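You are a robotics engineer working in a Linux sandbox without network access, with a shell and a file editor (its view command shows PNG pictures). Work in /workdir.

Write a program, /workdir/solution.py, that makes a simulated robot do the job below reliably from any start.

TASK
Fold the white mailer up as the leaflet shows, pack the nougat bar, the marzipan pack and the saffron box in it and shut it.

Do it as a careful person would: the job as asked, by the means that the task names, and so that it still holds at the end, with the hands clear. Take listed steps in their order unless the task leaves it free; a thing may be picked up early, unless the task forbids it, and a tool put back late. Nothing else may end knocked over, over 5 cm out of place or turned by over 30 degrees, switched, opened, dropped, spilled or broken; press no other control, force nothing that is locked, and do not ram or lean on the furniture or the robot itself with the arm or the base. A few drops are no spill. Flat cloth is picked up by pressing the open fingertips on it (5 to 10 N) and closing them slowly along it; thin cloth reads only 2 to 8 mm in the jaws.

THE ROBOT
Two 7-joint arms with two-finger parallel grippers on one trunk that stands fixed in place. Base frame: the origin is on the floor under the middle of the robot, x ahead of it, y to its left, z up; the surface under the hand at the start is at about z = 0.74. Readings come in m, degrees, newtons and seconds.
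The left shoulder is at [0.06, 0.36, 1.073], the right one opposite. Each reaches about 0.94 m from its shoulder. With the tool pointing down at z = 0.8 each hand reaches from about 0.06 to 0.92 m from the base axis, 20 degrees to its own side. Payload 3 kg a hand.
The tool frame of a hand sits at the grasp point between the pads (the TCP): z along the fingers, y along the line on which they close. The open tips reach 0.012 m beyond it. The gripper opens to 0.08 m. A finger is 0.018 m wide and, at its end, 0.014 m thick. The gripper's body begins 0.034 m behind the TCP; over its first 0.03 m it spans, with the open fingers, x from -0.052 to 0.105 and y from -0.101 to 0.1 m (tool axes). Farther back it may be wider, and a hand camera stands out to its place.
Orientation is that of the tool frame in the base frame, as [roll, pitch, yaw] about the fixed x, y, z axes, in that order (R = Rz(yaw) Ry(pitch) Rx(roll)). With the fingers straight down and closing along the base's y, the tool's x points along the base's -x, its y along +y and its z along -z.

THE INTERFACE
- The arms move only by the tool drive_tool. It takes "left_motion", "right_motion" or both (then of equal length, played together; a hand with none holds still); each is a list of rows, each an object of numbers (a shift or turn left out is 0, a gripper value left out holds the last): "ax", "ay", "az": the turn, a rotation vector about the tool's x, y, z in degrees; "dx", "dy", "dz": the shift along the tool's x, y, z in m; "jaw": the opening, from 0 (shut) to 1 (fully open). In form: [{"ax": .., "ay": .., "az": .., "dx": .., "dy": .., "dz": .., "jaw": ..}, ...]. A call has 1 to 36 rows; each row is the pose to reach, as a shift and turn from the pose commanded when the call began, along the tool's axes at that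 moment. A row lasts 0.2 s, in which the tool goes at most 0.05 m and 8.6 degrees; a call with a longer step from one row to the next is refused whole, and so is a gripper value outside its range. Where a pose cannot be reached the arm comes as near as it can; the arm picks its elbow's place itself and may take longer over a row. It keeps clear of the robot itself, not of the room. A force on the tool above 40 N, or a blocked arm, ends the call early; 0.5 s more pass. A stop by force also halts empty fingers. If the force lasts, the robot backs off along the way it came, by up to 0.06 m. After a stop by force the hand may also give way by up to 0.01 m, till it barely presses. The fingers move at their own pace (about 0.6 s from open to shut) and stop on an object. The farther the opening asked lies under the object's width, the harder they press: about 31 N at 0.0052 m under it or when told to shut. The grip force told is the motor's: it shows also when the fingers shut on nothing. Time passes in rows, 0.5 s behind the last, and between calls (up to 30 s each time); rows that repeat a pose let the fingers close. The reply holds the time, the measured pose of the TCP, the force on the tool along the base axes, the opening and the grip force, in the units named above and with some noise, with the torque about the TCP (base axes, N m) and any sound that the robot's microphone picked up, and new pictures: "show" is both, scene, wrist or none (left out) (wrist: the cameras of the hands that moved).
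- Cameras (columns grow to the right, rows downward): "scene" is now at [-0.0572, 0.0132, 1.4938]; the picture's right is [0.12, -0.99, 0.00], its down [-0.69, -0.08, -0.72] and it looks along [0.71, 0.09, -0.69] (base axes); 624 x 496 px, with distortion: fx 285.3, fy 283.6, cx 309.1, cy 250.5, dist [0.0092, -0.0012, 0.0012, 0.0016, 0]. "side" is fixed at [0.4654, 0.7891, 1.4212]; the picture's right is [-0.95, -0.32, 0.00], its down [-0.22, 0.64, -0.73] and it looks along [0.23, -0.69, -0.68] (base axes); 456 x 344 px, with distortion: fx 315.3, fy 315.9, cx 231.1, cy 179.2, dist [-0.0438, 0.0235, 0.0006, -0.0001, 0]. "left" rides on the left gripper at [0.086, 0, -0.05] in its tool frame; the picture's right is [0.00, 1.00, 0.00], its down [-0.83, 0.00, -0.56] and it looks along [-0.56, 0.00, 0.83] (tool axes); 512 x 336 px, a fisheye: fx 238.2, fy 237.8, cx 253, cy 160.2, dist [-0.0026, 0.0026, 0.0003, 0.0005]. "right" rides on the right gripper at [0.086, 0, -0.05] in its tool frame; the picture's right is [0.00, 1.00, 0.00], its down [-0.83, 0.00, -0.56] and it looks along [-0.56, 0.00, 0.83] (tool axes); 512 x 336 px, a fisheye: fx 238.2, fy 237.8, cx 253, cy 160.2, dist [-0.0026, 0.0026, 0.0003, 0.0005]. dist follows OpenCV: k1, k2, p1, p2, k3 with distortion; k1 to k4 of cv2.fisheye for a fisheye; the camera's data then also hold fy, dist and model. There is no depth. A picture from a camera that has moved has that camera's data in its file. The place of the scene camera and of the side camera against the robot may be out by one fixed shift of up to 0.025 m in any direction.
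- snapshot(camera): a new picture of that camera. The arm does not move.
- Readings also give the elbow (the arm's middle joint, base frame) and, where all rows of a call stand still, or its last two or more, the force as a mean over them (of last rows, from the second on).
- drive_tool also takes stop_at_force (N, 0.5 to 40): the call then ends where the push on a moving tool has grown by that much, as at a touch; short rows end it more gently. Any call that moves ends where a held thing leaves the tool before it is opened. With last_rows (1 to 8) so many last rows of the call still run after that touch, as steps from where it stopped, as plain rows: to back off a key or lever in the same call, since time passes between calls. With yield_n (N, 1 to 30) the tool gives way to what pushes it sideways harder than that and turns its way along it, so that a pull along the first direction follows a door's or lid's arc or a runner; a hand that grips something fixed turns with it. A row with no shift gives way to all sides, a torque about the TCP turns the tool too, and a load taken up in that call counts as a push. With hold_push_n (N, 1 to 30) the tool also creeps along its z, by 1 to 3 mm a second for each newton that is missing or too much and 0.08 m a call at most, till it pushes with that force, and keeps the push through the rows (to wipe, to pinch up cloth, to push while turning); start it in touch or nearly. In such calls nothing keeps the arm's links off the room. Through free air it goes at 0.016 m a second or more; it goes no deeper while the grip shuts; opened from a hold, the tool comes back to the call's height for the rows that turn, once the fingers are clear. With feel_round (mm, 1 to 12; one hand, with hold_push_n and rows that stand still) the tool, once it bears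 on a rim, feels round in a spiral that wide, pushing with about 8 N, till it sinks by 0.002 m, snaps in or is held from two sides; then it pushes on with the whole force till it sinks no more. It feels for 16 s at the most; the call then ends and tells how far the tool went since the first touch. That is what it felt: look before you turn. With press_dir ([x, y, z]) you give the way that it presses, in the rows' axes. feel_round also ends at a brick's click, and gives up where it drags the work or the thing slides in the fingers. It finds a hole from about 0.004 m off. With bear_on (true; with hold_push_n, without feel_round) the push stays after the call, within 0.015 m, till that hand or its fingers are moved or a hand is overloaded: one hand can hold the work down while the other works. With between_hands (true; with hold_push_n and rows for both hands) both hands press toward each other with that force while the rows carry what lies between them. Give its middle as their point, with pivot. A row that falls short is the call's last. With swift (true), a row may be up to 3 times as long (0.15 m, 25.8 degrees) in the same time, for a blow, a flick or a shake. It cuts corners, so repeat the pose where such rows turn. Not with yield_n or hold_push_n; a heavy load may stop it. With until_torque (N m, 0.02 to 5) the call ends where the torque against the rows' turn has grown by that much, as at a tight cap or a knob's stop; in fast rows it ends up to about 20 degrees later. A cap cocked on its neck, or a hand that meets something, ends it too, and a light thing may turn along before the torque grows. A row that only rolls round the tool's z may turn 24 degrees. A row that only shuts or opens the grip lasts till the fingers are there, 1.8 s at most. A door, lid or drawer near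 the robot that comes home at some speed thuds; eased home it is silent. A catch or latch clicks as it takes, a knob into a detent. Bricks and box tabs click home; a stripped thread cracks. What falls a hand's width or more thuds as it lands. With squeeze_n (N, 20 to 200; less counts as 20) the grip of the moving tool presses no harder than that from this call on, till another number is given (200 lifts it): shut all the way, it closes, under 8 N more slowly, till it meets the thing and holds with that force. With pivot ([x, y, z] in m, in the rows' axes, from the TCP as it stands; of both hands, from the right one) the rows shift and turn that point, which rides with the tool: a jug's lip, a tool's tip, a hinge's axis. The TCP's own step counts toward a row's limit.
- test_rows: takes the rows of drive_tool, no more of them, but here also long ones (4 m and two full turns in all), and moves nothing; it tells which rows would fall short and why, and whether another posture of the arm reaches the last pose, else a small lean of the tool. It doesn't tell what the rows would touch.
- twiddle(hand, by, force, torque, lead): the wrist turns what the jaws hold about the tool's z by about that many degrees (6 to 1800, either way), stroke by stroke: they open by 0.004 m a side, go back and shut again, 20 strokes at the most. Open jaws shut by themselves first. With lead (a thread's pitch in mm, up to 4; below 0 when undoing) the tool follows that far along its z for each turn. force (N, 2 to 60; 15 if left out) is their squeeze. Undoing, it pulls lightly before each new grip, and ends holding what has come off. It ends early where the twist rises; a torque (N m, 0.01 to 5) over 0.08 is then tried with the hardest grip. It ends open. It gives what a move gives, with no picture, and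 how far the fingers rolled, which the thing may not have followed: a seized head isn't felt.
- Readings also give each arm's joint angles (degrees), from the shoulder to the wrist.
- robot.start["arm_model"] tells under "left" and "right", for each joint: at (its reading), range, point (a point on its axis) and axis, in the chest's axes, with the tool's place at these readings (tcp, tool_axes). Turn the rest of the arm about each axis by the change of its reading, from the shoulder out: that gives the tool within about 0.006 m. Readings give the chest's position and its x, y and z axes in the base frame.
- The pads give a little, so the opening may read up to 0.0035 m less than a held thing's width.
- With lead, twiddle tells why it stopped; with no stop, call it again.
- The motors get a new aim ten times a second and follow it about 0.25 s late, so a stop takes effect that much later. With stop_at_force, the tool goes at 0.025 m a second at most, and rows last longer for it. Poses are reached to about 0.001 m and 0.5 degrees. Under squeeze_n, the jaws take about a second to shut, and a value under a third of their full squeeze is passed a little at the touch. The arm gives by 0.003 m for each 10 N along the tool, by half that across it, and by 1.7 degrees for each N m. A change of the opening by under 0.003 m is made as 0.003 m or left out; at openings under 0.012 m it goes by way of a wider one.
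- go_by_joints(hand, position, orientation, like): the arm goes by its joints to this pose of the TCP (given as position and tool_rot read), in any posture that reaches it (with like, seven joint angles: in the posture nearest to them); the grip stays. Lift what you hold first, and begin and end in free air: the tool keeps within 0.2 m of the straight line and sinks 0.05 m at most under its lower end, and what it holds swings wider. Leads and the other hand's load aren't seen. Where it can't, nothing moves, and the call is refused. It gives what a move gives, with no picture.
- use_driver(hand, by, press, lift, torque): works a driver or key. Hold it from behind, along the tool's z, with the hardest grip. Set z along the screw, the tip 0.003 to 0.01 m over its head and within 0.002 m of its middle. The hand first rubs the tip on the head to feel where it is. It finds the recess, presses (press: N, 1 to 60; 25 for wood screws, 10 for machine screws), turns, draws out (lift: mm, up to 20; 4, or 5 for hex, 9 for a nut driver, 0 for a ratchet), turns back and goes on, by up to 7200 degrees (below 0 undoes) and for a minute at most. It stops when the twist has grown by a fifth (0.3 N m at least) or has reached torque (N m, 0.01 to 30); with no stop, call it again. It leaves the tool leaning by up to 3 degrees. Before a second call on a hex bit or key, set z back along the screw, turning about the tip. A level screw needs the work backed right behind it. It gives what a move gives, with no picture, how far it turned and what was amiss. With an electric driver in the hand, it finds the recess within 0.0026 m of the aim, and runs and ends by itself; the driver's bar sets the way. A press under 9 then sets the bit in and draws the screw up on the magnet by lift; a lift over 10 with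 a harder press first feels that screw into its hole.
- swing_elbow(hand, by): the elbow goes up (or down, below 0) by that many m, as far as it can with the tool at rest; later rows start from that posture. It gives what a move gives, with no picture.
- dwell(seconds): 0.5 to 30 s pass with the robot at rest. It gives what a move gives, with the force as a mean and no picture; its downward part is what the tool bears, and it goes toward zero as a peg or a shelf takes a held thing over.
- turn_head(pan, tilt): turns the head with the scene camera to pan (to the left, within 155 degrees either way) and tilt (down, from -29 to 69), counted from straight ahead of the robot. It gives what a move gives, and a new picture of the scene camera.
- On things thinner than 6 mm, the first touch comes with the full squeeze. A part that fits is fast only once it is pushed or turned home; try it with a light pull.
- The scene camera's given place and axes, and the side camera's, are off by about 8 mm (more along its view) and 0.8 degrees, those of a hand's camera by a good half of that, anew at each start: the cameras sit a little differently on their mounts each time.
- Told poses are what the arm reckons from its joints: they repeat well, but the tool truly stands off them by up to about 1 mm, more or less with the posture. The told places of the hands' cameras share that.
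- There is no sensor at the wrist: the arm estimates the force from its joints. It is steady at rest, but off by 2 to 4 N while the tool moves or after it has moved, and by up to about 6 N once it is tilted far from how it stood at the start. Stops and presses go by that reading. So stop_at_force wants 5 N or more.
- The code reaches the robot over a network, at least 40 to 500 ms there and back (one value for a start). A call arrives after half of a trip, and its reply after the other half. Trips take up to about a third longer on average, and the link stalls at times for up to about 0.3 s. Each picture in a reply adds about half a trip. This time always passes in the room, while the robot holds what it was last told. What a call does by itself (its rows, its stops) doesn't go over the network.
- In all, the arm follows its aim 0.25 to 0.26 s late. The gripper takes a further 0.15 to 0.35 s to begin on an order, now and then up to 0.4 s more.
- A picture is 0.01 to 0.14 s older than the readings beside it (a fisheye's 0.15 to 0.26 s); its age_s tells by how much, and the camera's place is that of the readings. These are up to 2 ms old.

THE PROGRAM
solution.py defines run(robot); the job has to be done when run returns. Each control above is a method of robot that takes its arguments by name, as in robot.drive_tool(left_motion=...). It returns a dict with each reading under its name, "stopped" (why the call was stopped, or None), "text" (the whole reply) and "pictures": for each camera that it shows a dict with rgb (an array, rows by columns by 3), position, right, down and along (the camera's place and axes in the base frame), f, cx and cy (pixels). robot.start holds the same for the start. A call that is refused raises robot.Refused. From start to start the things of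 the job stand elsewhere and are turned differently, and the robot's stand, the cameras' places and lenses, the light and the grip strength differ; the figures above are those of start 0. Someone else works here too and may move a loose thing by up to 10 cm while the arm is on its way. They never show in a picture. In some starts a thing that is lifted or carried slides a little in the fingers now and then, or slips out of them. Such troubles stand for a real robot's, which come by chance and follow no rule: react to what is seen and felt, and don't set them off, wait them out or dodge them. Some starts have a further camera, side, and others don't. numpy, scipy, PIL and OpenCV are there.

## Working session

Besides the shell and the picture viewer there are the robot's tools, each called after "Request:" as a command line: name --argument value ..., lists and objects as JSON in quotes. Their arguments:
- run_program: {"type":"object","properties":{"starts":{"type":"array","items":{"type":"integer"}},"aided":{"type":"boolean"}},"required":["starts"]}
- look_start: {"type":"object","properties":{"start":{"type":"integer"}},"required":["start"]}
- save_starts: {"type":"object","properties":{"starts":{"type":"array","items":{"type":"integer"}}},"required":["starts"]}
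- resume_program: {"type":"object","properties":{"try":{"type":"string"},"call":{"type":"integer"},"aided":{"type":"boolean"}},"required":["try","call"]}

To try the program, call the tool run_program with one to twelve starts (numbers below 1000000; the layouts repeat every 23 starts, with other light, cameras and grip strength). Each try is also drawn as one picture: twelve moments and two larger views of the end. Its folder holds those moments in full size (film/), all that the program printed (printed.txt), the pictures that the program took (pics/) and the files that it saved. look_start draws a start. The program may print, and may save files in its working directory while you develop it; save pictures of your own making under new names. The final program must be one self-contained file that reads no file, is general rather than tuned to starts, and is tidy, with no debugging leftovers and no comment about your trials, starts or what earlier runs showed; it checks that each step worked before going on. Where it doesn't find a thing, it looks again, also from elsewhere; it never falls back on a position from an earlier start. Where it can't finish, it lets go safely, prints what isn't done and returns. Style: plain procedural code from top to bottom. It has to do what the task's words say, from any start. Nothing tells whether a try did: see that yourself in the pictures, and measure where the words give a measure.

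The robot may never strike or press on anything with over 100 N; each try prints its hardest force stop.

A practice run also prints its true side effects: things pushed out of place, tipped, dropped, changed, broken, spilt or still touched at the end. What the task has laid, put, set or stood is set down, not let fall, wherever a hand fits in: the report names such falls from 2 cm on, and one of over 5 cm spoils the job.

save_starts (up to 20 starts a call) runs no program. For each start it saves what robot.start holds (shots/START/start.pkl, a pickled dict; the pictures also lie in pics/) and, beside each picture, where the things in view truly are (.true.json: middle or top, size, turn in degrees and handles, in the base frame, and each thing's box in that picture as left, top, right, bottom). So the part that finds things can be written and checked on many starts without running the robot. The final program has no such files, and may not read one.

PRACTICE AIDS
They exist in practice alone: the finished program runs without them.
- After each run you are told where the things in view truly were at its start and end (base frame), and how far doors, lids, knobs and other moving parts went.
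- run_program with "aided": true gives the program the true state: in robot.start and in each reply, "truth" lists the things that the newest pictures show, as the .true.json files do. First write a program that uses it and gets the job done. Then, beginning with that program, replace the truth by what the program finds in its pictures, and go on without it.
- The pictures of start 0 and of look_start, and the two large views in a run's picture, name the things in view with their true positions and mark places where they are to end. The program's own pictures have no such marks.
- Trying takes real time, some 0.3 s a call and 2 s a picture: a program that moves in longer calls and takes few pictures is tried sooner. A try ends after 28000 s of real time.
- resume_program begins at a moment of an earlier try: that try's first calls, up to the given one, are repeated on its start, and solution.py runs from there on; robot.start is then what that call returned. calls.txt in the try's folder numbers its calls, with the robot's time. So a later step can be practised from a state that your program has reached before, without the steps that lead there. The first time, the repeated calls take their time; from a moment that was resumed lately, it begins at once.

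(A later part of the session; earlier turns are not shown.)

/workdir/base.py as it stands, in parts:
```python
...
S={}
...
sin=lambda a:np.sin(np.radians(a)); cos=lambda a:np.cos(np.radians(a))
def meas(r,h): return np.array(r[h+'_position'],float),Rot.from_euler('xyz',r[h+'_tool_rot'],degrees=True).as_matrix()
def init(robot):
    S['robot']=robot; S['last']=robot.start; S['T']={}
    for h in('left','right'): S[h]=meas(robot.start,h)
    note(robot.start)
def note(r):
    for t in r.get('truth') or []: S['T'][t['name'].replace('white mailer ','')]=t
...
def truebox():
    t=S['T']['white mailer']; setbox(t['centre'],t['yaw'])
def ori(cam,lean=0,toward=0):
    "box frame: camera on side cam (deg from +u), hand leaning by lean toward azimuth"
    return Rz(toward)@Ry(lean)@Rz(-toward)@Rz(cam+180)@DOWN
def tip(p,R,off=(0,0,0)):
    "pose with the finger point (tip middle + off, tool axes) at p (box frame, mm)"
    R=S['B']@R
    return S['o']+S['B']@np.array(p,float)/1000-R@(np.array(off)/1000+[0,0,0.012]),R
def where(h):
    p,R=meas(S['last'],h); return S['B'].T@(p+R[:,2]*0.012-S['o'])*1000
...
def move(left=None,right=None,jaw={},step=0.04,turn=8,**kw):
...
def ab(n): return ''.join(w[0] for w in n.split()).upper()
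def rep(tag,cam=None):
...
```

View /workdir/start0/pics/000_scene.png

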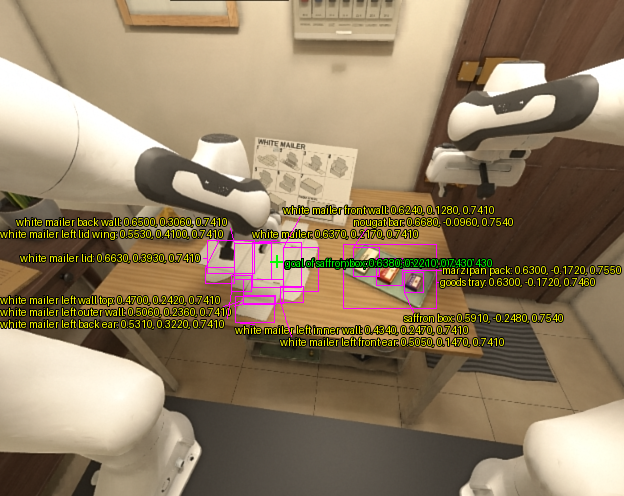

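View /workdir/start0/pics/000_side.png

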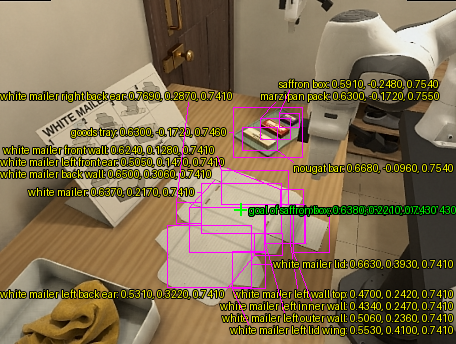

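```bash
cd /workdir && cat top.py && cat rect.py && cat summ.py && python3 summ.py | head -60; ls shots/0 shots/0/pics; ls runs
```

```text
from rect import *
ims=[]
for s in range(23):
    c=load(f'shots/{s}/pics/000_scene.png')
    us=np.arange(-0.9,0.7,0.005);vs=np.arange(1.25,0.15,-0.005)
    im=rectify(c,(0,0),-90,us,vs,0.74)[:,:,::-1].copy()
    for y in np.arange(-0.6,0.81,0.2):
        x=int(round((-y+0.9)/0.005));cv2.line(im,(x,0),(x,2000),(255,0,0) if abs(y)>.01 else (0,0,255),1)
    for v in np.arange(0.2,1.21,0.2):
        x=int(round((1.25-v)/0.005));cv2.line(im,(0,x),(2000,x),(255,0,0) if abs(v-.4)>.01 else (0,0,255),1)
    cv2.putText(im,str(s),(4,14),0,0.5,(0,255,255))
    ims.append(im)
ims.append(ims[0]*0)
cv2.imwrite('m.png',np.vstack([np.hstack(ims[i*4:i*4+4]) for i in range(6)]))
import json,cv2,numpy as np
def load(f):
    c=json.load(open(f[:-4]+'.json')); c['rgb']=cv2.imread(f)[:,:,::-1].copy(); return c
def project(c,P):
    P=np.asarray(P,float)-np.array(c['position'])
    x=P@np.array(c['right']);y=P@np.array(c['down']);z=P@np.array(c['along'])
    k=c.get('dist',[0]*5)
    if c.get('model')=='fisheye':
        r=np.hypot(x,y)+1e-12;t=np.arctan2(r,z);td=t*(1+k[0]*t**2+k[1]*t**4+k[2]*t**6+k[3]*t**8)
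        a,b=x/r*td,y/r*td
    else:
        x=x/z;y=y/z;r2=x*x+y*y;g=1+k[0]*r2+k[1]*r2**2+k[4]*r2**3
        a=x*g+2*k[2]*x*y+k[3]*(r2+2*x*x);b=y*g+k[2]*(r2+2*y*y)+2*k[3]*x*y
    return np.stack([c['cx']+c['f']*a,c['cy']+c.get('fy',c['f'])*b],-1)
def rectify(c,o,yaw,us,vs,z):
    U,V=np.meshgrid(us,vs);y=np.radians(yaw)
    P=np.stack([o[0]+U*np.cos(y)-V*np.sin(y),o[1]+U*np.sin(y)+V*np.cos(y),U*0+z],-1)
    q=project(c,P).astype(np.float32)
    return cv2.remap(c['rgb'],q[...,0],q[...,1],cv2.INTER_CUBIC)
if __name__=='__main__':
    c=load('runs/003_start0/pics/010_left.png')
    us=np.arange(-0.26,0.26,0.0003);vs=np.arange(0.31,-0.15,-0.0003)
    im=rectify(c,(0.637,0.217),-8.7,us,vs,0.743)[:,:,::-1].copy()
    for u in np.arange(-0.25,0.26,0.05):
        x=int(round((u+0.26)/0.0003));cv2.line(im,(x,0),(x,2000),(255,0,0),1);cv2.putText(im,'%.2f'%u,(x+2,14),0,0.5,(255,255,255))
    for v in np.arange(-0.1,0.31,0.05):
        x=int(round((0.31-v)/0.0003));cv2.line(im,(0,x),(2000,x),(255,0,0),1);cv2.putText(im,'%.2f'%v,(2,x-2),0,0.5,(255,255,255))
    cv2.imwrite('m.png',im)
import json,glob,pickle
for s in range(23):
    T={}
    for f in glob.glob(f'shots/{s}/pics/*.true.json'):
        for t in json.load(open(f))['things']: T[t['name']]=t
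    d=pickle.load(open(f'shots/{s}/start.pkl','rb'))
    print('---',s,list(d['pictures']),d['left_position'],d['right_position'],d['head pan, tilt'], d['chest position'])
    for n,t in T.items():
        if 'size' in t: print('   ',n,t.get('centre',t.get('top')),t['size'],t['yaw'])
    print('   ',[n.replace('white mailer ','') for n,t in T.items() if 'size' not in t])
--- 0 ['scene', 'right', 'left', 'side'] [0.4577, 0.2476, 0.9833] [0.6226, -0.2924, 1.0818] [7.0, 44.0] [0.0, 0.0001, 1.0729]
    white mailer [0.637, 0.217, 0.741] [0.196, 0.113, 0.003] -9.0
    nougat bar [0.668, -0.096, 0.754] [0.12, 0.045, 0.017] -27.0
    white mailer inside [0.638, 0.221, 0.743] [0.152, 0.086] -9.0
    marzipan pack [0.63, -0.172, 0.755] [0.1, 0.05, 0.018] -27.0
    saffron box [0.591, -0.248, 0.754] [0.06, 0.042, 0.017] -27.0
    goods tray [0.63, -0.172, 0.746] [0.17, 0.27, 0.012] -27.0
    ['left wall top', 'left inner wall', 'left outer wall', 'left back ear', 'left front ear', 'left lid wing', 'back wall', 'front wall', 'lid', 'right back ear']
--- 1 ['scene', 'right', 'left', 'side'] [0.4988, 0.1971, 0.9959] [0.5715, -0.3601, 1.0482] [-14.3, 56.3] [0.0002, -0.0001, 1.0729]
    white mailer [0.532, 0.142, 0.741] [0.196, 0.113, 0.003] -85.0
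    nougat bar [0.654, -0.223, 0.754] [0.12, 0.045, 0.017] -86.0
    white mailer inside [0.536, 0.142, 0.743] [0.152, 0.086] -85.0
    marzipan pack [0.57, -0.229, 0.755] [0.1, 0.05, 0.018] -86.0
    saffron box [0.485, -0.235, 0.754] [0.06, 0.042, 0.017] -86.0
    goods tray [0.57, -0.229, 0.746] [0.17, 0.27, 0.012] -86.0
    ['left outer wall', 'front wall', 'left front ear', 'left wall top', 'back wall', 'left back ear', 'left inner wall', 'right front ear', 'right outer wall', 'right back ear']
--- 2 ['scene', 'right', 'left', 'side'] [0.5712, 0.161, 1.0526] [0.4769, -0.2798, 1.0405] [-7.3, 49.7] [0.0, 0.0002, 1.0728]
    white mailer [0.589, 0.194, 0.741] [0.196, 0.113, 0.003] -89.0
    nougat bar [0.673, -0.262, 0.754] [0.12, 0.045, 0.017] -85.0
    white mailer inside [0.593, 0.194, 0.743] [0.152, 0.086] -89.0
    marzipan pack [0.588, -0.269, 0.755] [0.1, 0.05, 0.018] -85.0
    saffron box [0.503, -0.277, 0.754] [0.06, 0.042, 0.017] -85.0
    goods tray [0.588, -0.269, 0.746] [0.17, 0.27, 0.012] -85.0
    ['front wall', 'right outer wall', 'right front ear', 'back wall', 'right wall top', 'right back ear', 'left outer wall', 'left front ear', 'right inner wall', 'left back ear']
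--- 3 ['scene', 'right', 'left', 'side'] [0.5551, 0.3602, 1.0583] [0.5492, -0.1732, 1.0066] [11.9, 49.3] [-0.0, -0.0002, 1.0729]
    white mailer [0.572, 0.283, 0.741] [0.196, 0.113, 0.003] -124.0
    nougat bar [0.518, -0.031, 0.754] [0.12, 0.045, 0.017] 44.0
    white mailer inside [0.575, 0.281, 0.743] [0.152, 0.086] -124.0
    marzipan pack [0.577, -0.092, 0.755] [0.1, 0.05, 0.018] 44.0
    saffron box [0.637, -0.153, 0.754] [0.06, 0.042, 0.017] 44.0
    goods tray [0.577, -0.092, 0.746] [0.17, 0.27, 0.012] 44.0
    ['front wall', 'left front ear', 'left outer wall', 'left wall top', 'back wall', 'left back ear', 'left inner wall', 'right front ear', 'right outer wall', 'right lid wing']
--- 4 ['scene', 'right', 'left', 'side'] [0.6161, 0.2032, 1.0547] [0.5222, -0.211, 0.9774] [0.2, 48.0] [0.0, 0.0001, 1.073]
    white mailer [0.636, 0.171, 0.741] [0.196, 0.113, 0.003] -25.0
    nougat bar [0.652, -0.266, 0.754] [0.12, 0.045, 0.017] -105.0
    white mailer inside [0.638, 0.175, 0.743] [0.152, 0.086] -25.0
    marzipan pack [0.57, -0.244, 0.755] [0.1, 0.05, 0.018] -105.0
    saffron box [0.488, -0.222, 0.754] [0.06, 0.042, 0.017] -105.0
    goods tray [0.57, -0.244, 0.746] [0.17, 0.27, 0.012] -105.0
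    ['back wall', 'left outer wall', 'left back ear', 'front wall', 'left wall top', 'left front ear', 'lid', 'right outer wall', 'right back ear', 'left inner wall']
--- 5 ['scene', 'right', 'left', 'side'] [0.6026, 0.1331, 1.0362] [0.4924, -0.3566, 1.0481] [-7.7, 48.4] [0.0001, -0.0, 1.073]
    white mailer [0.532, 0.056, 0.741] [0.196, 0.113, 0.003] -58.0
    nougat bar [0.739, -0.361, 0.754] [0.12, 0.045, 0.017] -122.0
    white mailer inside [0.535, 0.058, 0.743] [0.152, 0.086] -58.0
    marzipan pack [0.666, -0.316, 0.755] [0.1, 0.05, 0.018] -122.0
    saffron box [0.594, -0.271, 0.754] [0.06, 0.042, 0.017] -122.0
    ['back wall', 'lid', 'left back ear', 'left lid wing', 'left outer wall', 'right back ear', 'right lid wing', 'tuck flap', 'left wall top', 'right outer wall', 'front wall']
--- 6 ['scene', 'right', 'left', 'side'] [0.5141, 0.2852, 1.0311] [0.6135, -0.2777, 0.983] [5.5, 47.6] [-0.0002, -0.0002, 1.0729]
    white mailer [0.555, 0.249, 0.741] [0.196, 0.113, 0.003] -98.0
    nougat bar [0.699, -0.276, 0.754] [0.12, 0.045, 0.017] -156.0
    white mailer inside [0.559, 0.249, 0.743] [0.152, 0.086] -98.0
    marzipan pack [0.664, -0.198, 0.755] [0.1, 0.05, 0.018] -156.0
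    saffron box [0.629, -0.12, 0.754] [0.06, 0.042, 0.017] -156.0
    goods tray [0.664, -0.198, 0.746] [0.17, 0.27, 0.012] -156.0
    ['front wall', 'left front ear', 'left outer wall', 'back wall', 'left wall top', 'right front ear', 'left back ear', 'right outer wall', 'left inner wall', 'right back ear']
--- 7 ['scene', 'right', 'left', 'side'] [0.4931, 0.2099, 1.0146] [0.6096, -0.2013, 1.0297] [-3.1, 45.9] [0.0, -0.0, 1.0731]
    white mailer [0.663, 0.187, 0.741] [0.196, 0.113, 0.003] -13.0
    nougat bar [0.764, -0.192, 0.754] [0.12, 0.045, 0.017] -98.0
    white mailer inside [0.663, 0.191, 0.743] [0.152, 0.086] -13.0
    marzipan pack [0.68, -0.18, 0.755] [0.1, 0.05, 0.018] -98.0
shots/0:
pics
start.pkl

shots/0/pics:
000_left.json
000_left.png
000_left.true.json
000_right.json
000_right.png
000_right.true.json
000_scene.json
000_scene.png
000_scene.true.json
000_side.json
000_side.png
000_side.true.json
003_start0
004_start0
005_start2
006_start2
007_start2
008_start12
009_start12
010_start2
011_start2
012_start2
013_start2
014_start2
015_start2
016_start2
017_start2
```

```bash
cd /workdir && python3 top.py && ls runs/003_start0/pics runs/004_start0/pics
```

```text
runs/003_start0/pics:
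000_left.json
000_left.png
000_right.json
000_right.png
000_scene.json
000_scene.png
000_side.json
000_side.png
001_scene.json
001_scene.png
002_left.json
002_left.png
003_left.json
003_left.png
004_left.json
004_left.png
006_left.json
006_left.png
007_left.json
007_left.png
008_left.json
008_left.png
010_left.json
010_left.png
011_left.json
011_left.png
011_right.json
011_right.png
011_scene.json
011_scene.png
013_right.json
013_right.png
014_side.json
014_side.png
015_left.json
015_left.png

runs/004_start0/pics:
000_left.json
000_left.png
000_right.json
000_right.png
000_scene.json
000_scene.png
000_side.json
000_side.png
002_left.json
002_left.png
003_left.json
003_left.png
005_left.json
005_left.png
006_left.json
006_left.png
011_right.json
011_right.png
015_right.json
015_right.png
018_right.json
018_right.png
022_right.json
022_right.png
```

View /workdir/m.png

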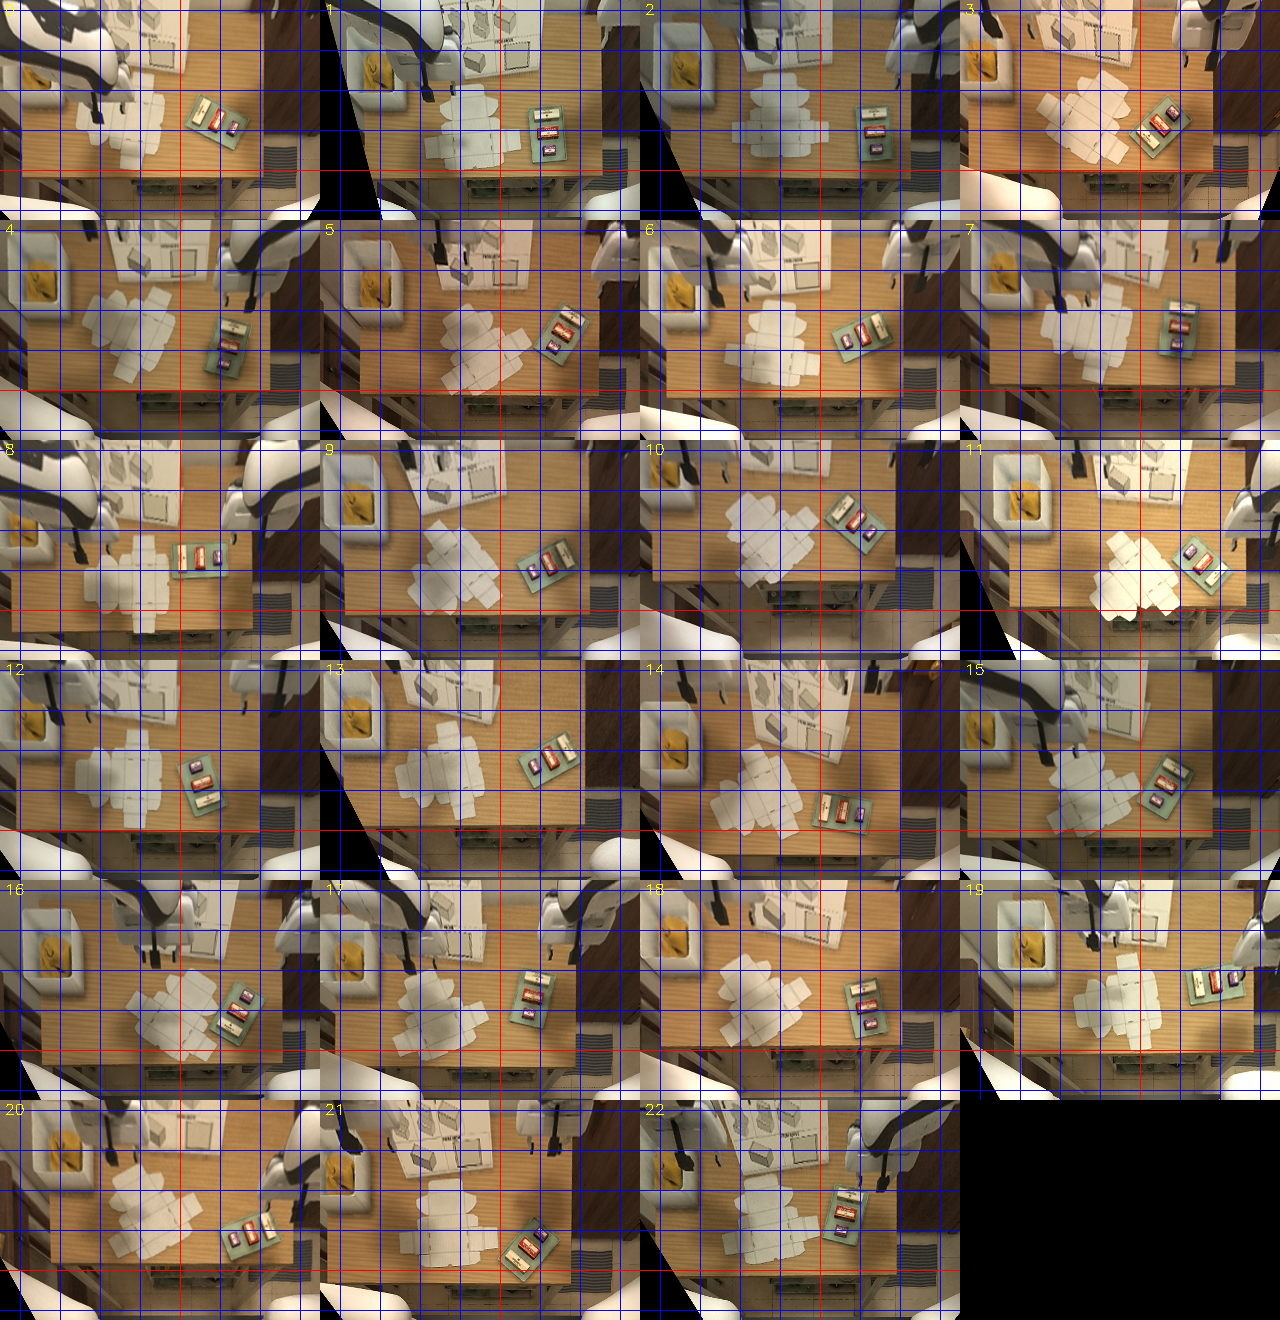

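```bash
cd /workdir
cat runs/014_start2/calls.txt | head -12 | cut -c1-200; tail -5 runs/017_start2/calls.txt | cut -c1-200; ls -la --time-style=full-iso runs/017_start2 | head; cat runs/015_start2/printed.txt | head -30 | cut -c1-220
```

```text
1 2.6 s drive_tool
2 3.7 s drive_tool
3 5.1 s drive_tool
4 8.6 s drive_tool
5 8.7 s snapshot
6 9.9 s drive_tool
7 9.9 s snapshot
8 10.0 s snapshot
9 13.0 s drive_tool
10 13.9 s drive_tool
11 15.3 s drive_tool
12 21.3 s drive_tool
64 104.5 s drive_tool
65 106.0 s drive_tool
66 106.1 s snapshot
67 111.1 s drive_tool
68 111.1 s snapshot
total 1084
drwxr-xr-x  4 agent agent    4096 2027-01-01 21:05:55.939637150 +0000 .
drwxr-xr-x 17 agent agent    4096 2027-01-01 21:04:37.895633858 +0000 ..
-rw-r--r--  1 agent agent    1370 1970-01-01 00:00:00.000000000 +0000 calls.txt
drwxr-xr-x  2 agent agent    4096 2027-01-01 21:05:55.923637149 +0000 film
-rw-r--r--  1 agent agent 1073387 1970-01-01 00:00:00.000000000 +0000 film.png
drwxr-xr-x  2 agent agent    4096 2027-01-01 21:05:36.541329726 +0000 pics
-rw-r--r--  1 agent agent     911 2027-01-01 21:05:36.547636332 +0000 printed.txt
-rw-r--r--  1 agent agent    5381 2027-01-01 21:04:37.904517656 +0000 solution.py
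   off left 0.0061
hold t=16 l[-9.6 30.8  8.1] F[-1. -4. 17.] w0 r[199.1  66.4 120.1] F[ 0. -0. -0.] w0
      (array([-1.,  0.,  1.]), -89.0, 0) BW=-0 FW=-0 LBE=0 LFE=0 LOW=0 LWT=-0 L=0 RBE=0 RIW=0 ROW=0 RWT=-0
r t=22 l[-9.6 30.9  8.1] F[-1. -3. 16.] w0 r[  21.  -150.5   24.4] F[-2.  1. -1.] w0
      (array([-1.,  0.,  1.]), -89.0, 0) BW=-0 FW=-0 LBE=0 LFE=0 LLW=0 LOW=0 LWT=-0 L=0 RBE=0 RFE=0 ROW=0
under t=27 l[-10.   31.7   8.2] F[-2. -0. 15.] w0 r[  21.2 -116.2  -18. ] F[-1. -6. -2.] w0
      (array([-1.,  1.,  1.]), -89.0, 0) BW=0 FW=1 LBE=0 LFE=0 LLW=0 LOW=0 LWT=-0 L=-0 RBE=0 RFE=0 ROW=0
a30 t=29 l[-10.1  32.1  10.1] F[-1. -2. 20.] w0 r[  20.8 -111.7   17.4] F[-1. -2. -5.] w0
      (array([-2.,  2.,  6.]), -89.0, 5) BW=5 FW=18 LBE=0 LFE=0 LLW=0 LOW=1 LWT=-0 L=-0 RBE=0 RFE=0 ROW=1
  back-10 t=32 l[-9.9 32.   8.2] F[-2. -0. 14.] w0 r[  20.7 -115.9  -15.6] F[-1. -3.  1.] w0
      (array([-2.,  2.,  1.]), -89.0, 0) BW=0 FW=3 LBE=0 LFE=0 LLW=0 LOW=1 LWT=-0 L=-0 RBE=0 RFE=0 ROW=1
a60 t=35 l[-9.9 32.7 10. ] F[-1.  0. 19.] w0 r[ 20.9 -92.3  38.4] F[-2. -3. -4.] w0
      (array([-1.,  2.,  6.]), -89.0, 5) BW=5 FW=45 LBE=0 LFE=0 LLW=0 LOW=1 LWT=-0 L=-0 RBE=0 RFE=0 ROW=1
  back10 t=38 l[-10.1  32.2   8.2] F[-1.  0. 15.] w0 r[  21.1 -114.1    1.7] F[-0.  0. -1.] w0
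      (array([-1.,  2.,  1.]), -89.0, 0) BW=0 FW=20 LBE=0 LFE=0 LLW=0 LOW=1 LWT=-0 L=-0 RBE=0 RFE=0 ROW=1
a80 t=42 l[-10.1  32.3   8.2] F[-2.  0. 13.] w0 r[ 20.6 -76.2  45.7] F[-0. -4. -2.] w0
      (array([-1.,  2.,  2.]), -89.0, 0) BW=0 FW=75 LBE=0 LFE=0 LLW=0 LOW=1 LWT=-0 L=-0 RBE=0 RFE=0 ROW=1
  back30 t=44 l[-10.1  32.3   8.2] F[-2.  0. 13.] w0 r[  20.8 -109.3   19.1] F[-2. -0. -0.] w0
      (array([-1.,  2.,  1.]), -89.0, 0) BW=0 FW=36 LBE=0 LFE=0 LLW=0 LOW=1 LWT=-0 L=-0 RBE=0 RFE=0 ROW=1
free t=48 l[-200.7   30.1  200.6] F[ 0. -0. -1.] w0 r[  21.2 -180.1   59.8] F[-1. -0. -2.] w0
      (array([-1.,  2.,  2.]), -88.0, 0) FW=36 LBE=0 LFE=0 LIW=0 LLW=0 LOW=1 LWT=-0 RFE=0 RIW=0 ROW=1 RWT=-0
pre t=52 l[-199.3   31.4  200.6] F[-1.  1. -0.] w0 r[ 41.1 -99.1  31.6] F[-1.  0. -1.] w40
      (array([0., 0., 2.]), -88.0, 0) BW=0 FW=36 LFE=0 LIW=0 LOW=1 LWT=-0 RBE=0 RFE=0 RIW=0 ROW=1 RWT=-0
pinched t=54 l[-199.3   31.5  200.5] F[-1.  2. -0.] w0 r[ 41.  -98.6  31.1] F[-1.  1. -2.] w3
      (array([0., 0., 2.]), -88.0, 0) BW=0 FW=36 LFE=0 LIW=0 LOW=1 LWT=-0 RBE=0 RFE=0 RIW=0 ROW=1 RWT=-0
a90 t=56 l[-199.2   31.4  200.6] F[-1.  0.  1.] w0 r[ 40.5 -57.4  54. ] F[ 1. -1.  1.] w3
      (array([-1.,  2.,  2.]), -88.0, 1) BW=1 FW=87 LFE=0 LIW=0 LOW=0 LWT=-0 RBE=0 RFE=0 RIW=0 ROW=0 RWT=-0
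 open50 t=60 l[-199.2   31.6  200.5] F[-1.  1.  0.] w0 r[ 40.4 -89.6  41. ] F[-1.  0. -2.] w48
      (array([-1.,  1.,  2.]), -88.0, 0) BW=-0 FW=42 LFE=0 LIW=0 LOW=0 LWT=-0 RBE=0 RFE=0 RIW=0 ROW=0 RWT=-0
a110 t=64 l[-199.2   31.5  200.6] F[-1.  0. -1.] w0 r[ 40.5 -37.9  53.5] F[4. 1. 8.] w3
```

```bash
cd /workdir && cat > t.py <<'E'
def lidrep(tag):
    q=S['robot'].snapshot(camera='left'); note(q); T=S['T']; r=S['last']
    g=lambda n:T[n]['now'] if n in T else None
    print(tag,'BW',g('back wall'),'L',g('lid'),'TF',g('tuck flap'),'tip',np.round(where('left'),1),'F',np.round(S['B'].T@r['left_ft_force'],1),'box',T['white mailer']['centre'],T['white mailer']['yaw'])
def run(robot):
    init(robot); note(robot.snapshot(camera='right')); truebox()
    move(left=tip([-200,75,100],ori(-90)),right=tip([200,75,100],ori(-90)))
    H=ori(0)
    move(left=tip([40,320,100],ori(-90)),right=tip([185,0,60],H),jaw={'left':0,'right':0.85})
    move(right=tip([185,0,10],H)); move(right=tip([185,0,-2],H),step=0.004); rep('hold')
    def test(name,R,off,jaw,z0,push):
        move(left=tip([40,305,40],R,off),jaw={'left':jaw}); move(left=tip([40,305,8],R,off)); move(left=tip([40,305,z0],R,off),step=0.003)
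        move(left=tip([40,288,z0],R,off),step=0.002,stop_at_force=6)
        p=S['B'].T@(S['left'][0]+S['left'][1]@(np.array(off)/1000+[0,0,0.012])-S['o'])*1000
        print(name,'touch',np.round(p,1))
        v=p[1]-push
        move(left=tip([40,v,z0],R,off),step=0.002); lidrep(' push')
        move(left=[tip([40,v-h*h/300,z0+h],R,off) for h in (5,10,15)],step=0.005); lidrep(' 15')
        move(left=[tip([40,v-h*h/300,z0+h],R,off) for h in (20,25,30)],step=0.005); lidrep(' 30')
        move(left=[tip([40,v-h*h/300,z0+h],R,off) for h in (20,10,0)],step=0.01); move(left=[tip([40,305,z0+1],R,off),tip([40,305,60],R,off)])
    test('side',ori(-90),(9,0,0),0,0.3,1.0)
    test('side-5',ori(-90,5,-90),(9,0,0),0,0.3,1.0)
    R=ori(180,4,90); sg=np.sign(R[1,1])
    test('pad',R,(0,40*sg,0),1,1.0,1.0)
    R=ori(180,10,90)
    test('pad10',R,(0,40*sg,0),1,1.5,1.0)
E
cat base.py t.py > solution.py
```

```text
(no output)
```

Request:
resume_program --try "014_start2" --call 6 --aided true

```text
start 2: the program ran to its end; ended at 70 s after 53 calls; force stops 0; side effects: parcel right inner is still touched; picture: runs/018_start2/film.png
truly, at the start (base frame, m): white mailer middle [0.589, 0.194, 0.741], turned -89.0 degrees; nougat bar middle [0.673, -0.262, 0.754], turned -85.0 degrees; white mailer inside top [0.593, 0.194, 0.743], turned -89.0 degrees; marzipan pack middle [0.588, -0.269, 0.755], turned -85.0 degrees; saffron box middle [0.503, -0.277, 0.754], turned -85.0 degrees; goods tray middle [0.588, -0.269, 0.746], turned -85.0 degrees; white mailer front wall middle [0.5, 0.192, 0.741], turned to 0.0 degrees (shut 90.0, open 0.0); white mailer right outer wall middle [0.592, 0.062, 0.741], turned to -0.0 degrees (shut 90.0, open 0.0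); white mailer right front ear middle [0.503, 0.072, 0.741], turned to -0.0 degrees (shut 90.0, open 0.0); white mailer back wall middle [0.68, 0.196, 0.741], turned to -0.0 degrees (shut 90.0, open 0.0); white mailer right wall top middle [0.593, 0.026, 0.741], turned to 0.0 degrees (shut 90.0, open 0.0); white mailer right back ear middle [0.681, 0.076, 0.741], turned to 0.0 degrees (shut 90.0, open 0.0); white mailer left outer wall middle [0.587, 0.326, 0.741], turned to -0.0 degrees (shut 90.0, open 0.0); white mailer left front ear middle [0.498, 0.313, 0.741], turned to -0.0 degrees (shut 90.0, open 0.0); white mailer right inner wall middle [0.594, -0.011, 0.741], turned to 0.0 degrees (shut 90.0, open 0.0); white mailer left back ear middle [0.676, 0.316, 0.741], turned to 0.0 degrees (shut 90.0, open 0.0)
truly, at the end (base frame, m): white mailer middle [0.454, 0.194, 0.742], turned -89.0 degrees; nougat bar middle [0.673, -0.262, 0.754], turned -85.0 degrees; white mailer inside top [0.458, 0.194, 0.743], turned -89.0 degrees; marzipan pack middle [0.588, -0.269, 0.755], turned -85.0 degrees; saffron box middle [0.503, -0.277, 0.754], turned -85.0 degrees; white mailer right wall top middle [0.458, 0.025, 0.742], turned to -0.0 degrees (shut 90.0, open 0.0); white mailer right inner wall middle [0.459, -0.011, 0.742], turned to 0.0 degrees (shut 90.0, open 0.0); white mailer right outer wall middle [0.457, 0.062, 0.742], turned to -0.0 degrees (shut 90.0, open 0.0); white mailer tuck flap middle [0.717, 0.2, 0.742], turned to -0.2 degrees (shut 90.0, open 0.0); white mailer right front ear middle [0.368, 0.072, 0.742], turned to 0.0 degrees (shut 90.0, open 0.0); white mailer right back ear middle [0.546, 0.076, 0.742], turned to 0.0 degrees (shut 90.0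, open 0.0); white mailer lid middle [0.633, 0.198, 0.742], turned to 0.1 degrees (shut 90.0, open 0.0); white mailer right lid wing middle [0.635, 0.086, 0.742], turned to 0.0 degrees (shut 90.0, open 0.0); white mailer left lid wing middle [0.63, 0.309, 0.742], turned to 0.0 degrees (shut 90.0, open 0.0); white mailer back wall middle [0.544, 0.196, 0.742], turned to -0.0 degrees (shut 90.0, open 0.0); white mailer front wall middle [0.365, 0.192, 0.741], turned to -0.0 degrees (shut 90.0, open 0.0)
truly, parts that move: white mailer front wall turns from 90 (shut) to 0 (open) degrees: 0 at the start, 0 to 0 on the way, -0 at the end; white mailer right outer wall turns from 90 (shut) to 0 (open) degrees: -0 at the start, -0 to -0 on the way, -0 at the end; white mailer right front ear turns from 90 (shut) to 0 (open) degrees: -0 at the start, -0 to -0 on the way, 0 at the end; white mailer back wall turns from 90 (shut) to 0 (open) degrees: -0 at the start, -0 to -0 on the way, -0 at the end; white mailer right wall top turns from 90 (shut) to 0 (open) degrees: 0 at the start, -0.2 to 0 on the way, -0 at the end; white mailer right back ear turns from 90 (shut) to 0 (open) degrees: 0 at the start, 0 to 0 on the way, 0 at the end; white mailer left outer wall turns from 90 (shut) to 0 (open) degrees: -0 at the start, -0 to -0 on the way, 0 at the end; white mailer left front ear turns from 90 (shut) to 0 (open) degrees: -0 at the start, -0 to -0 on the way, 0 at the end
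hold t=18 l[ 38.8 320.  102.6] F[-0.  1. -1.] w0 r[184.8   0.6   2.8] F[ 3. -2. 12.] w68
side touch [ 40.  288.    0.3]
 push BW -0.0 L 0.0 TF -0.0 tip [ 40.  297.2   3.5] F [-1.8  1.7  1.5] box [0.454, 0.192, 0.742] -89.0
 15 BW -0.0 L 0.0 TF -0.0 tip [ 40.4 295.4  17.5] F [-1.5  0.8 -2.3] box [0.454, 0.192, 0.742] -89.0
 30 BW -0.0 L 0.0 TF -0.0 tip [ 39.7 293.8  32.7] F [ 0.   0.4 -2.7] box [0.454, 0.192, 0.742] -89.0
   !  stopped in row 8 (left hand): the force on the tool changed by as much
side-5 touch [ 39.7 293.5   3.5]
 push BW -0.0 L 0.0 TF -0.1 tip [ 40.  302.9   4.1] F [-1.2 -2.5  5.2] box [0.454, 0.193, 0.742] -89.0
 15 BW -0.0 L 0.0 TF -0.1 tip [ 40.2 301.5  15.3] F [-0.9 -1.1 -0.6] box [0.454, 0.193, 0.742] -89.0
 30 BW -0.0 L 0.0 TF -0.1 tip [ 41.  299.2  30.4] F [ 0.   0.1 -1.5] box [0.454, 0.193, 0.742] -89.0
   !  stopped in row 8 (left hand): the force on the tool changed by as much
pad touch [ 40.3 295.3   1.5]
 push BW -0.0 L 0.1 TF -0.2 tip [ 40.2 255.6   4.5] F [0.1 2.8 1.9] box [0.454, 0.193, 0.742] -89.0
 15 BW -0.0 L 0.1 TF -0.2 tip [ 39.7 254.3  17.8] F [-2.6 -1.2 -2.7] box [0.454, 0.193, 0.742] -89.0
 30 BW -0.0 L 0.1 TF -0.2 tip [ 40.  252.2  32.5] F [-2.2  0.3 -0.7] box [0.454, 0.193, 0.742] -89.0
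   !  stopped in row 4 (left hand): the force on the tool changed by as much
pad10 touch [ 39.9 304.2   3.1]
 push BW -0.0 L 0.1 TF -0.2 tip [ 39.7 264.7   9.9] F [-2.9 -1.8  4.2] box [0.454, 0.193, 0.742] -89.0
 15 BW -0.0 L 0.1 TF -0.2 tip [ 40.1 263.   21.7] F [ 1.  -0.1 -1.3] box [0.454, 0.194, 0.742] -89.0
 30 BW -0.0 L 0.1 TF -0.2 tip [ 39.8 260.5  36.4] F [ 0.2  0.9 -1.4] box [0.454, 0.194, 0.742] -89.0
```

```bash
cd /workdir && cat >> base.py <<'E'
def sync():
    for h in('left','right'): S[h]=meas(S['last'],h)
def at(h,off=(0,0,0)):
    p,R=meas(S['last'],h); return S['B'].T@(p+R@(np.array(off)/1000+[0,0,0.012])-S['o'])*1000
E
cat > t.py <<'E'
def lidrep(tag,off):
    q=S['robot'].snapshot(camera='left'); note(q); T=S['T']; r=S['last']
    g=lambda n:T[n]['now'] if n in T else None
    print(tag,'BW',g('back wall'),'L',g('lid'),'TF',g('tuck flap'),'tip',np.round(at('left',off),1),'F',np.round(S['B'].T@r['left_ft_force'],1),'box',T['white mailer']['centre'],T['white mailer']['yaw'])
def run(robot):
    init(robot); note(robot.snapshot(camera='right')); truebox()
    move(left=tip([-200,75,100],ori(-90)),right=tip([200,75,100],ori(-90))); sync()
    H=ori(0)
    move(left=tip([40,320,100],ori(-90)),right=tip([185,0,60],H),jaw={'left':0,'right':0.85})
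    move(right=tip([185,0,10],H)); move(right=tip([185,0,-2],H),step=0.004); rep('hold')
    def test(name,R,off,jaw,z0,v):
        move(left=tip([40,305,40],R,off),jaw={'left':jaw}); move(left=tip([40,305,8],R,off)); move(left=tip([40,305,z0],R,off),step=0.003); print(name,at('left',off))
        move(left=tip([40,v,z0],R,off),step=0.003); lidrep(' push',off)
        move(left=[tip([40,v-h*h/300,z0+h],R,off) for h in (5,10,15)],step=0.005); lidrep(' 15',off)
        move(left=[tip([40,v-h*h/300,z0+h],R,off) for h in (20,25,30)],step=0.005); lidrep(' 30',off)
        move(left=[tip([40,v-h*h/300,z0+h],R,off) for h in (20,10,0)],step=0.01); move(left=[tip([40,305,z0+1],R,off),tip([40,305,60],R,off)])
    test('side',ori(-90),(9,0,0),0,-0.5,291.5)
    test('side-5',ori(-90,5,-90),(9,0,0),0,-0.5,291.5)
    R=ori(180,4,90); sg=np.sign(R[1,1])
    test('pad',R,(0,40*sg,0),1,0.5,291.5)
E
cat base.py t.py > solution.py
```

```text
(no output)
```

Request:
resume_program --try "014_start2" --call 6 --aided true

```text
start 2: the program ran to its end; ended at 53 s after 38 calls; force stops 0; side effects: parcel right inner is still touched; picture: runs/019_start2/film.png
truly, at the start (base frame, m): white mailer middle [0.589, 0.194, 0.741], turned -89.0 degrees; nougat bar middle [0.673, -0.262, 0.754], turned -85.0 degrees; white mailer inside top [0.593, 0.194, 0.743], turned -89.0 degrees; marzipan pack middle [0.588, -0.269, 0.755], turned -85.0 degrees; saffron box middle [0.503, -0.277, 0.754], turned -85.0 degrees; goods tray middle [0.588, -0.269, 0.746], turned -85.0 degrees; white mailer front wall middle [0.5, 0.192, 0.741], turned to 0.0 degrees (shut 90.0, open 0.0); white mailer right outer wall middle [0.592, 0.062, 0.741], turned to -0.0 degrees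 (shut 90.0, open 0.0); white mailer right front ear middle [0.503, 0.072, 0.741], turned to -0.0 degrees (shut 90.0, open 0.0); white mailer back wall middle [0.68, 0.196, 0.741], turned to -0.0 degrees (shut 90.0, open 0.0); white mailer right wall top middle [0.593, 0.026, 0.741], turned to 0.0 degrees (shut 90.0, open 0.0); white mailer right back ear middle [0.681, 0.076, 0.741], turned to 0.0 degrees (shut 90.0, open 0.0); white mailer left outer wall middle [0.587, 0.326, 0.741], turned to -0.0 degrees (shut 90.0, open 0.0); white mailer left front ear middle [0.498, 0.313, 0.741], turned to -0.0 degrees (shut 90.0, open 0.0); white mailer right inner wall middle [0.594, -0.011, 0.741], turned to 0.0 degrees (shut 90.0, open 0.0); white mailer left back ear middle [0.676, 0.316, 0.741], turned to 0.0 degrees (shut 90.0, open 0.0)
truly, at the end (base frame, m): white mailer middle [0.453, 0.193, 0.742], turned -89.0 degrees; nougat bar middle [0.673, -0.262, 0.754], turned -85.0 degrees; white mailer inside top [0.457, 0.193, 0.743], turned -89.0 degrees; marzipan pack middle [0.588, -0.269, 0.755], turned -85.0 degrees; saffron box middle [0.503, -0.277, 0.754], turned -85.0 degrees; white mailer right wall top middle [0.457, 0.025, 0.741], turned to -0.2 degrees (shut 90.0, open 0.0); white mailer right inner wall middle [0.458, -0.012, 0.741], turned to 0.2 degrees (shut 90.0, open 0.0); white mailer right outer wall middle [0.456, 0.061, 0.742], turned to 0.0 degrees (shut 90.0, open 0.0); white mailer tuck flap middle [0.716, 0.2, 0.742], turned to -0.0 degrees (shut 90.0, open 0.0); white mailer right back ear middle [0.544, 0.076, 0.742], turned to 0.0 degrees (shut 90.0, open 0.0); white mailer right front ear middle [0.367, 0.071, 0.742], turned to 0.0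 degrees (shut 90.0, open 0.0); white mailer lid middle [0.631, 0.198, 0.742], turned to 0.0 degrees (shut 90.0, open 0.0); white mailer right lid wing middle [0.634, 0.086, 0.742], turned to 0.0 degrees (shut 90.0, open 0.0); white mailer left lid wing middle [0.628, 0.31, 0.742], turned to 0.0 degrees (shut 90.0, open 0.0); white mailer back wall middle [0.543, 0.196, 0.742], turned to -0.0 degrees (shut 90.0, open 0.0); white mailer front wall middle [0.363, 0.191, 0.742], turned to 0.0 degrees (shut 90.0, open 0.0)
truly, parts that move: white mailer front wall turns from 90 (shut) to 0 (open) degrees: 0 at the start, 0 to 0 on the way, 0 at the end; white mailer right outer wall turns from 90 (shut) to 0 (open) degrees: -0 at the start, -0.1 to -0 on the way, 0 at the end; white mailer right front ear turns from 90 (shut) to 0 (open) degrees: -0 at the start, -0 to -0 on the way, 0 at the end; white mailer back wall turns from 90 (shut) to 0 (open) degrees: -0 at the start, -0.1 to 3.8 on the way, -0 at the end; white mailer right wall top turns from 90 (shut) to 0 (open) degrees: 0 at the start, -0.2 to 0 on the way, -0.2 at the end; white mailer right back ear turns from 90 (shut) to 0 (open) degrees: 0 at the start, 0 to 0 on the way, 0 at the end; white mailer left outer wall turns from 90 (shut) to 0 (open) degrees: -0 at the start, -0 to -0 on the way, 0 at the end; white mailer left front ear turns from 90 (shut) to 0 (open) degrees: -0 at the start, -0 to -0 on the way, 0 at the end
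hold t=17 l[ 39.1 320.2 100.2] F[-1.  2. -1.] w0 r[184.6   0.7   2.8] F[ 4. -3. 11.] w68
side [ 39.2022 305.687    0.6844]
 push BW -0.0 L 0.0 TF -0.0 tip [ 38.4 294.    0.7] F [-1.9  7.1 -0.3] box [0.454, 0.193, 0.742] -89.0
 15 BW -0.0 L 0.3 TF -0.0 tip [ 39.6 291.6  15.4] F [-1.  -0.3 -1.6] box [0.453, 0.193, 0.742] -89.0
 30 BW -0.0 L 0.3 TF -0.0 tip [ 39.5 290.   29.6] F [-0.4  0.2 -1.5] box [0.454, 0.193, 0.742] -89.0
side-5 [ 39.5214 306.1388   0.6613]
 push BW -0.0 L 0.1 TF -0.2 tip [ 38.4 294.2   0.3] F [-2.   6.9  1.7] box [0.454, 0.193, 0.742] -89.0
 15 BW 1.8 L 2.1 TF 0.3 tip [ 37.9 293.   14.7] F [-0.3  3.9 -1.7] box [0.453, 0.193, 0.742] -89.0
 30 BW -0.1 L 0.1 TF 0.5 tip [ 39.  289.5  29.6] F [-0.8  1.9 -0.5] box [0.453, 0.193, 0.742] -89.0
pad [ 38.6312 305.8785   1.5754]
 push BW -0.0 L 0.1 TF -0.2 tip [ 38.4 294.1   1.7] F [-2.5  6.1 -1.5] box [0.454, 0.193, 0.742] -89.0
 15 BW 2.0 L 2.1 TF 0.0 tip [ 38.2 293.1  16.2] F [-0.7  4.6 -2.4] box [0.453, 0.193, 0.742] -89.0
 30 BW 3.8 L 4.4 TF 1.1 tip [ 37.5 290.8  31.3] F [-4.5  4.8 -2.7] box [0.453, 0.193, 0.742] -88.0
```

```bash
cd /workdir
cat >> base.py <<'E'
def st(tag,cams='scene',names=None):
    r=S['last']; seen={}
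    for c in cams.split():
        q=S['robot'].snapshot(camera=c); note(q)
        for t in q.get('truth') or []: seen[t['name'].replace('white mailer ','')]=t
    b=seen.get('white mailer')
    s=tag+' '+' '.join('%s%s F%s'%(h[0],np.round(where(h)).astype(int),np.round(S['B'].T@r[h+'_ft_force']).astype(int)) for h in('left','right'))
    if b: s+=' box%s y%.0f t%.0f'%(np.round(S['B'].T@(np.array(b['centre'])-S['o'])*1000).astype(int),b['yaw'],b['tilt'])
    print(s,'|',' '.join('%s=%.0f'%(ab(n),t['now']) for n,t in sorted(seen.items()) if 'now' in t and (abs(t['now'])>1.5 or ab(n) in('BW','L'))))
def padoff(R,d,w):
    "offset to the pad whose face looks against direction d (box frame), jaw w mm"
    return (0,np.sign(R[:,1]@np.array(d,float))*w/2,0)
E
cat > t.py <<'E'
def run(robot):
    init(robot); note(robot.snapshot(camera='right')); truebox()
    move(left=tip([-200,75,100],ori(-90)),right=tip([200,75,100],ori(-90))); sync()
    H=ori(0,10,0); R=ori(180,4,90); off=padoff(R,[0,1,0],60); U=50
    move(left=tip([U,305,80],R,off),right=tip([175,0,60],H),jaw={'left':0.75,'right':0.85})
    move(right=tip([175,0,10],H),left=tip([U,305,8],R,off)); move(right=tip([175,0,-3],H),left=tip([U,305,0.5],R,off),step=0.004)
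    move(left=tip([U,291.5,0.5],R,off),step=0.004); st('edge')
    rho=lambda f:np.interp(f,[0,15,30,60,90,130],[235,233.5,230,218,204,185])
    P=lambda f:tip([U,56.5+rho(f)*cos(f),0.5+rho(f)*sin(f)],R,off)
    move(left=[P(f) for f in np.arange(1.5,15.1,1.5)]); st('15','scene left')
    for f0,f1 in ((15,45),(45,90),(90,125)):
        move(left=[P(f) for f in np.linspace(f0,f1,10)[1:]]); st('f%d'%f1,'scene left')
    move(left=[P(f) for f in np.linspace(125,60,8)[1:]]+[tip([U,200,260],R,off)]); st('free','scene left')
    R=ori(90,25,90); off=(-9,0,0); U=20
    Q=lambda a,r=52:tip([U,56.5+r*cos(a)+1.5*sin(a),1.5+r*sin(a)-1.5*cos(a)],R,off)
    move(left=[tip([U,230,250],R,off),tip([U,230,40],R,off)],jaw={'left':0}); st('behind','scene side')
    move(left=Q(40),step=0.015); st('a40','scene side')
    move(left=[Q(a) for a in range(45,91,5)]); st('a90','scene side')
    move(left=[Q(a) for a in range(95,136,5)]); st('a135','scene side')
    move(left=[Q(a) for a in range(137,152,2)]); st('a151','scene side')
E
cat base.py t.py > solution.py
```

```text
(no output)
```

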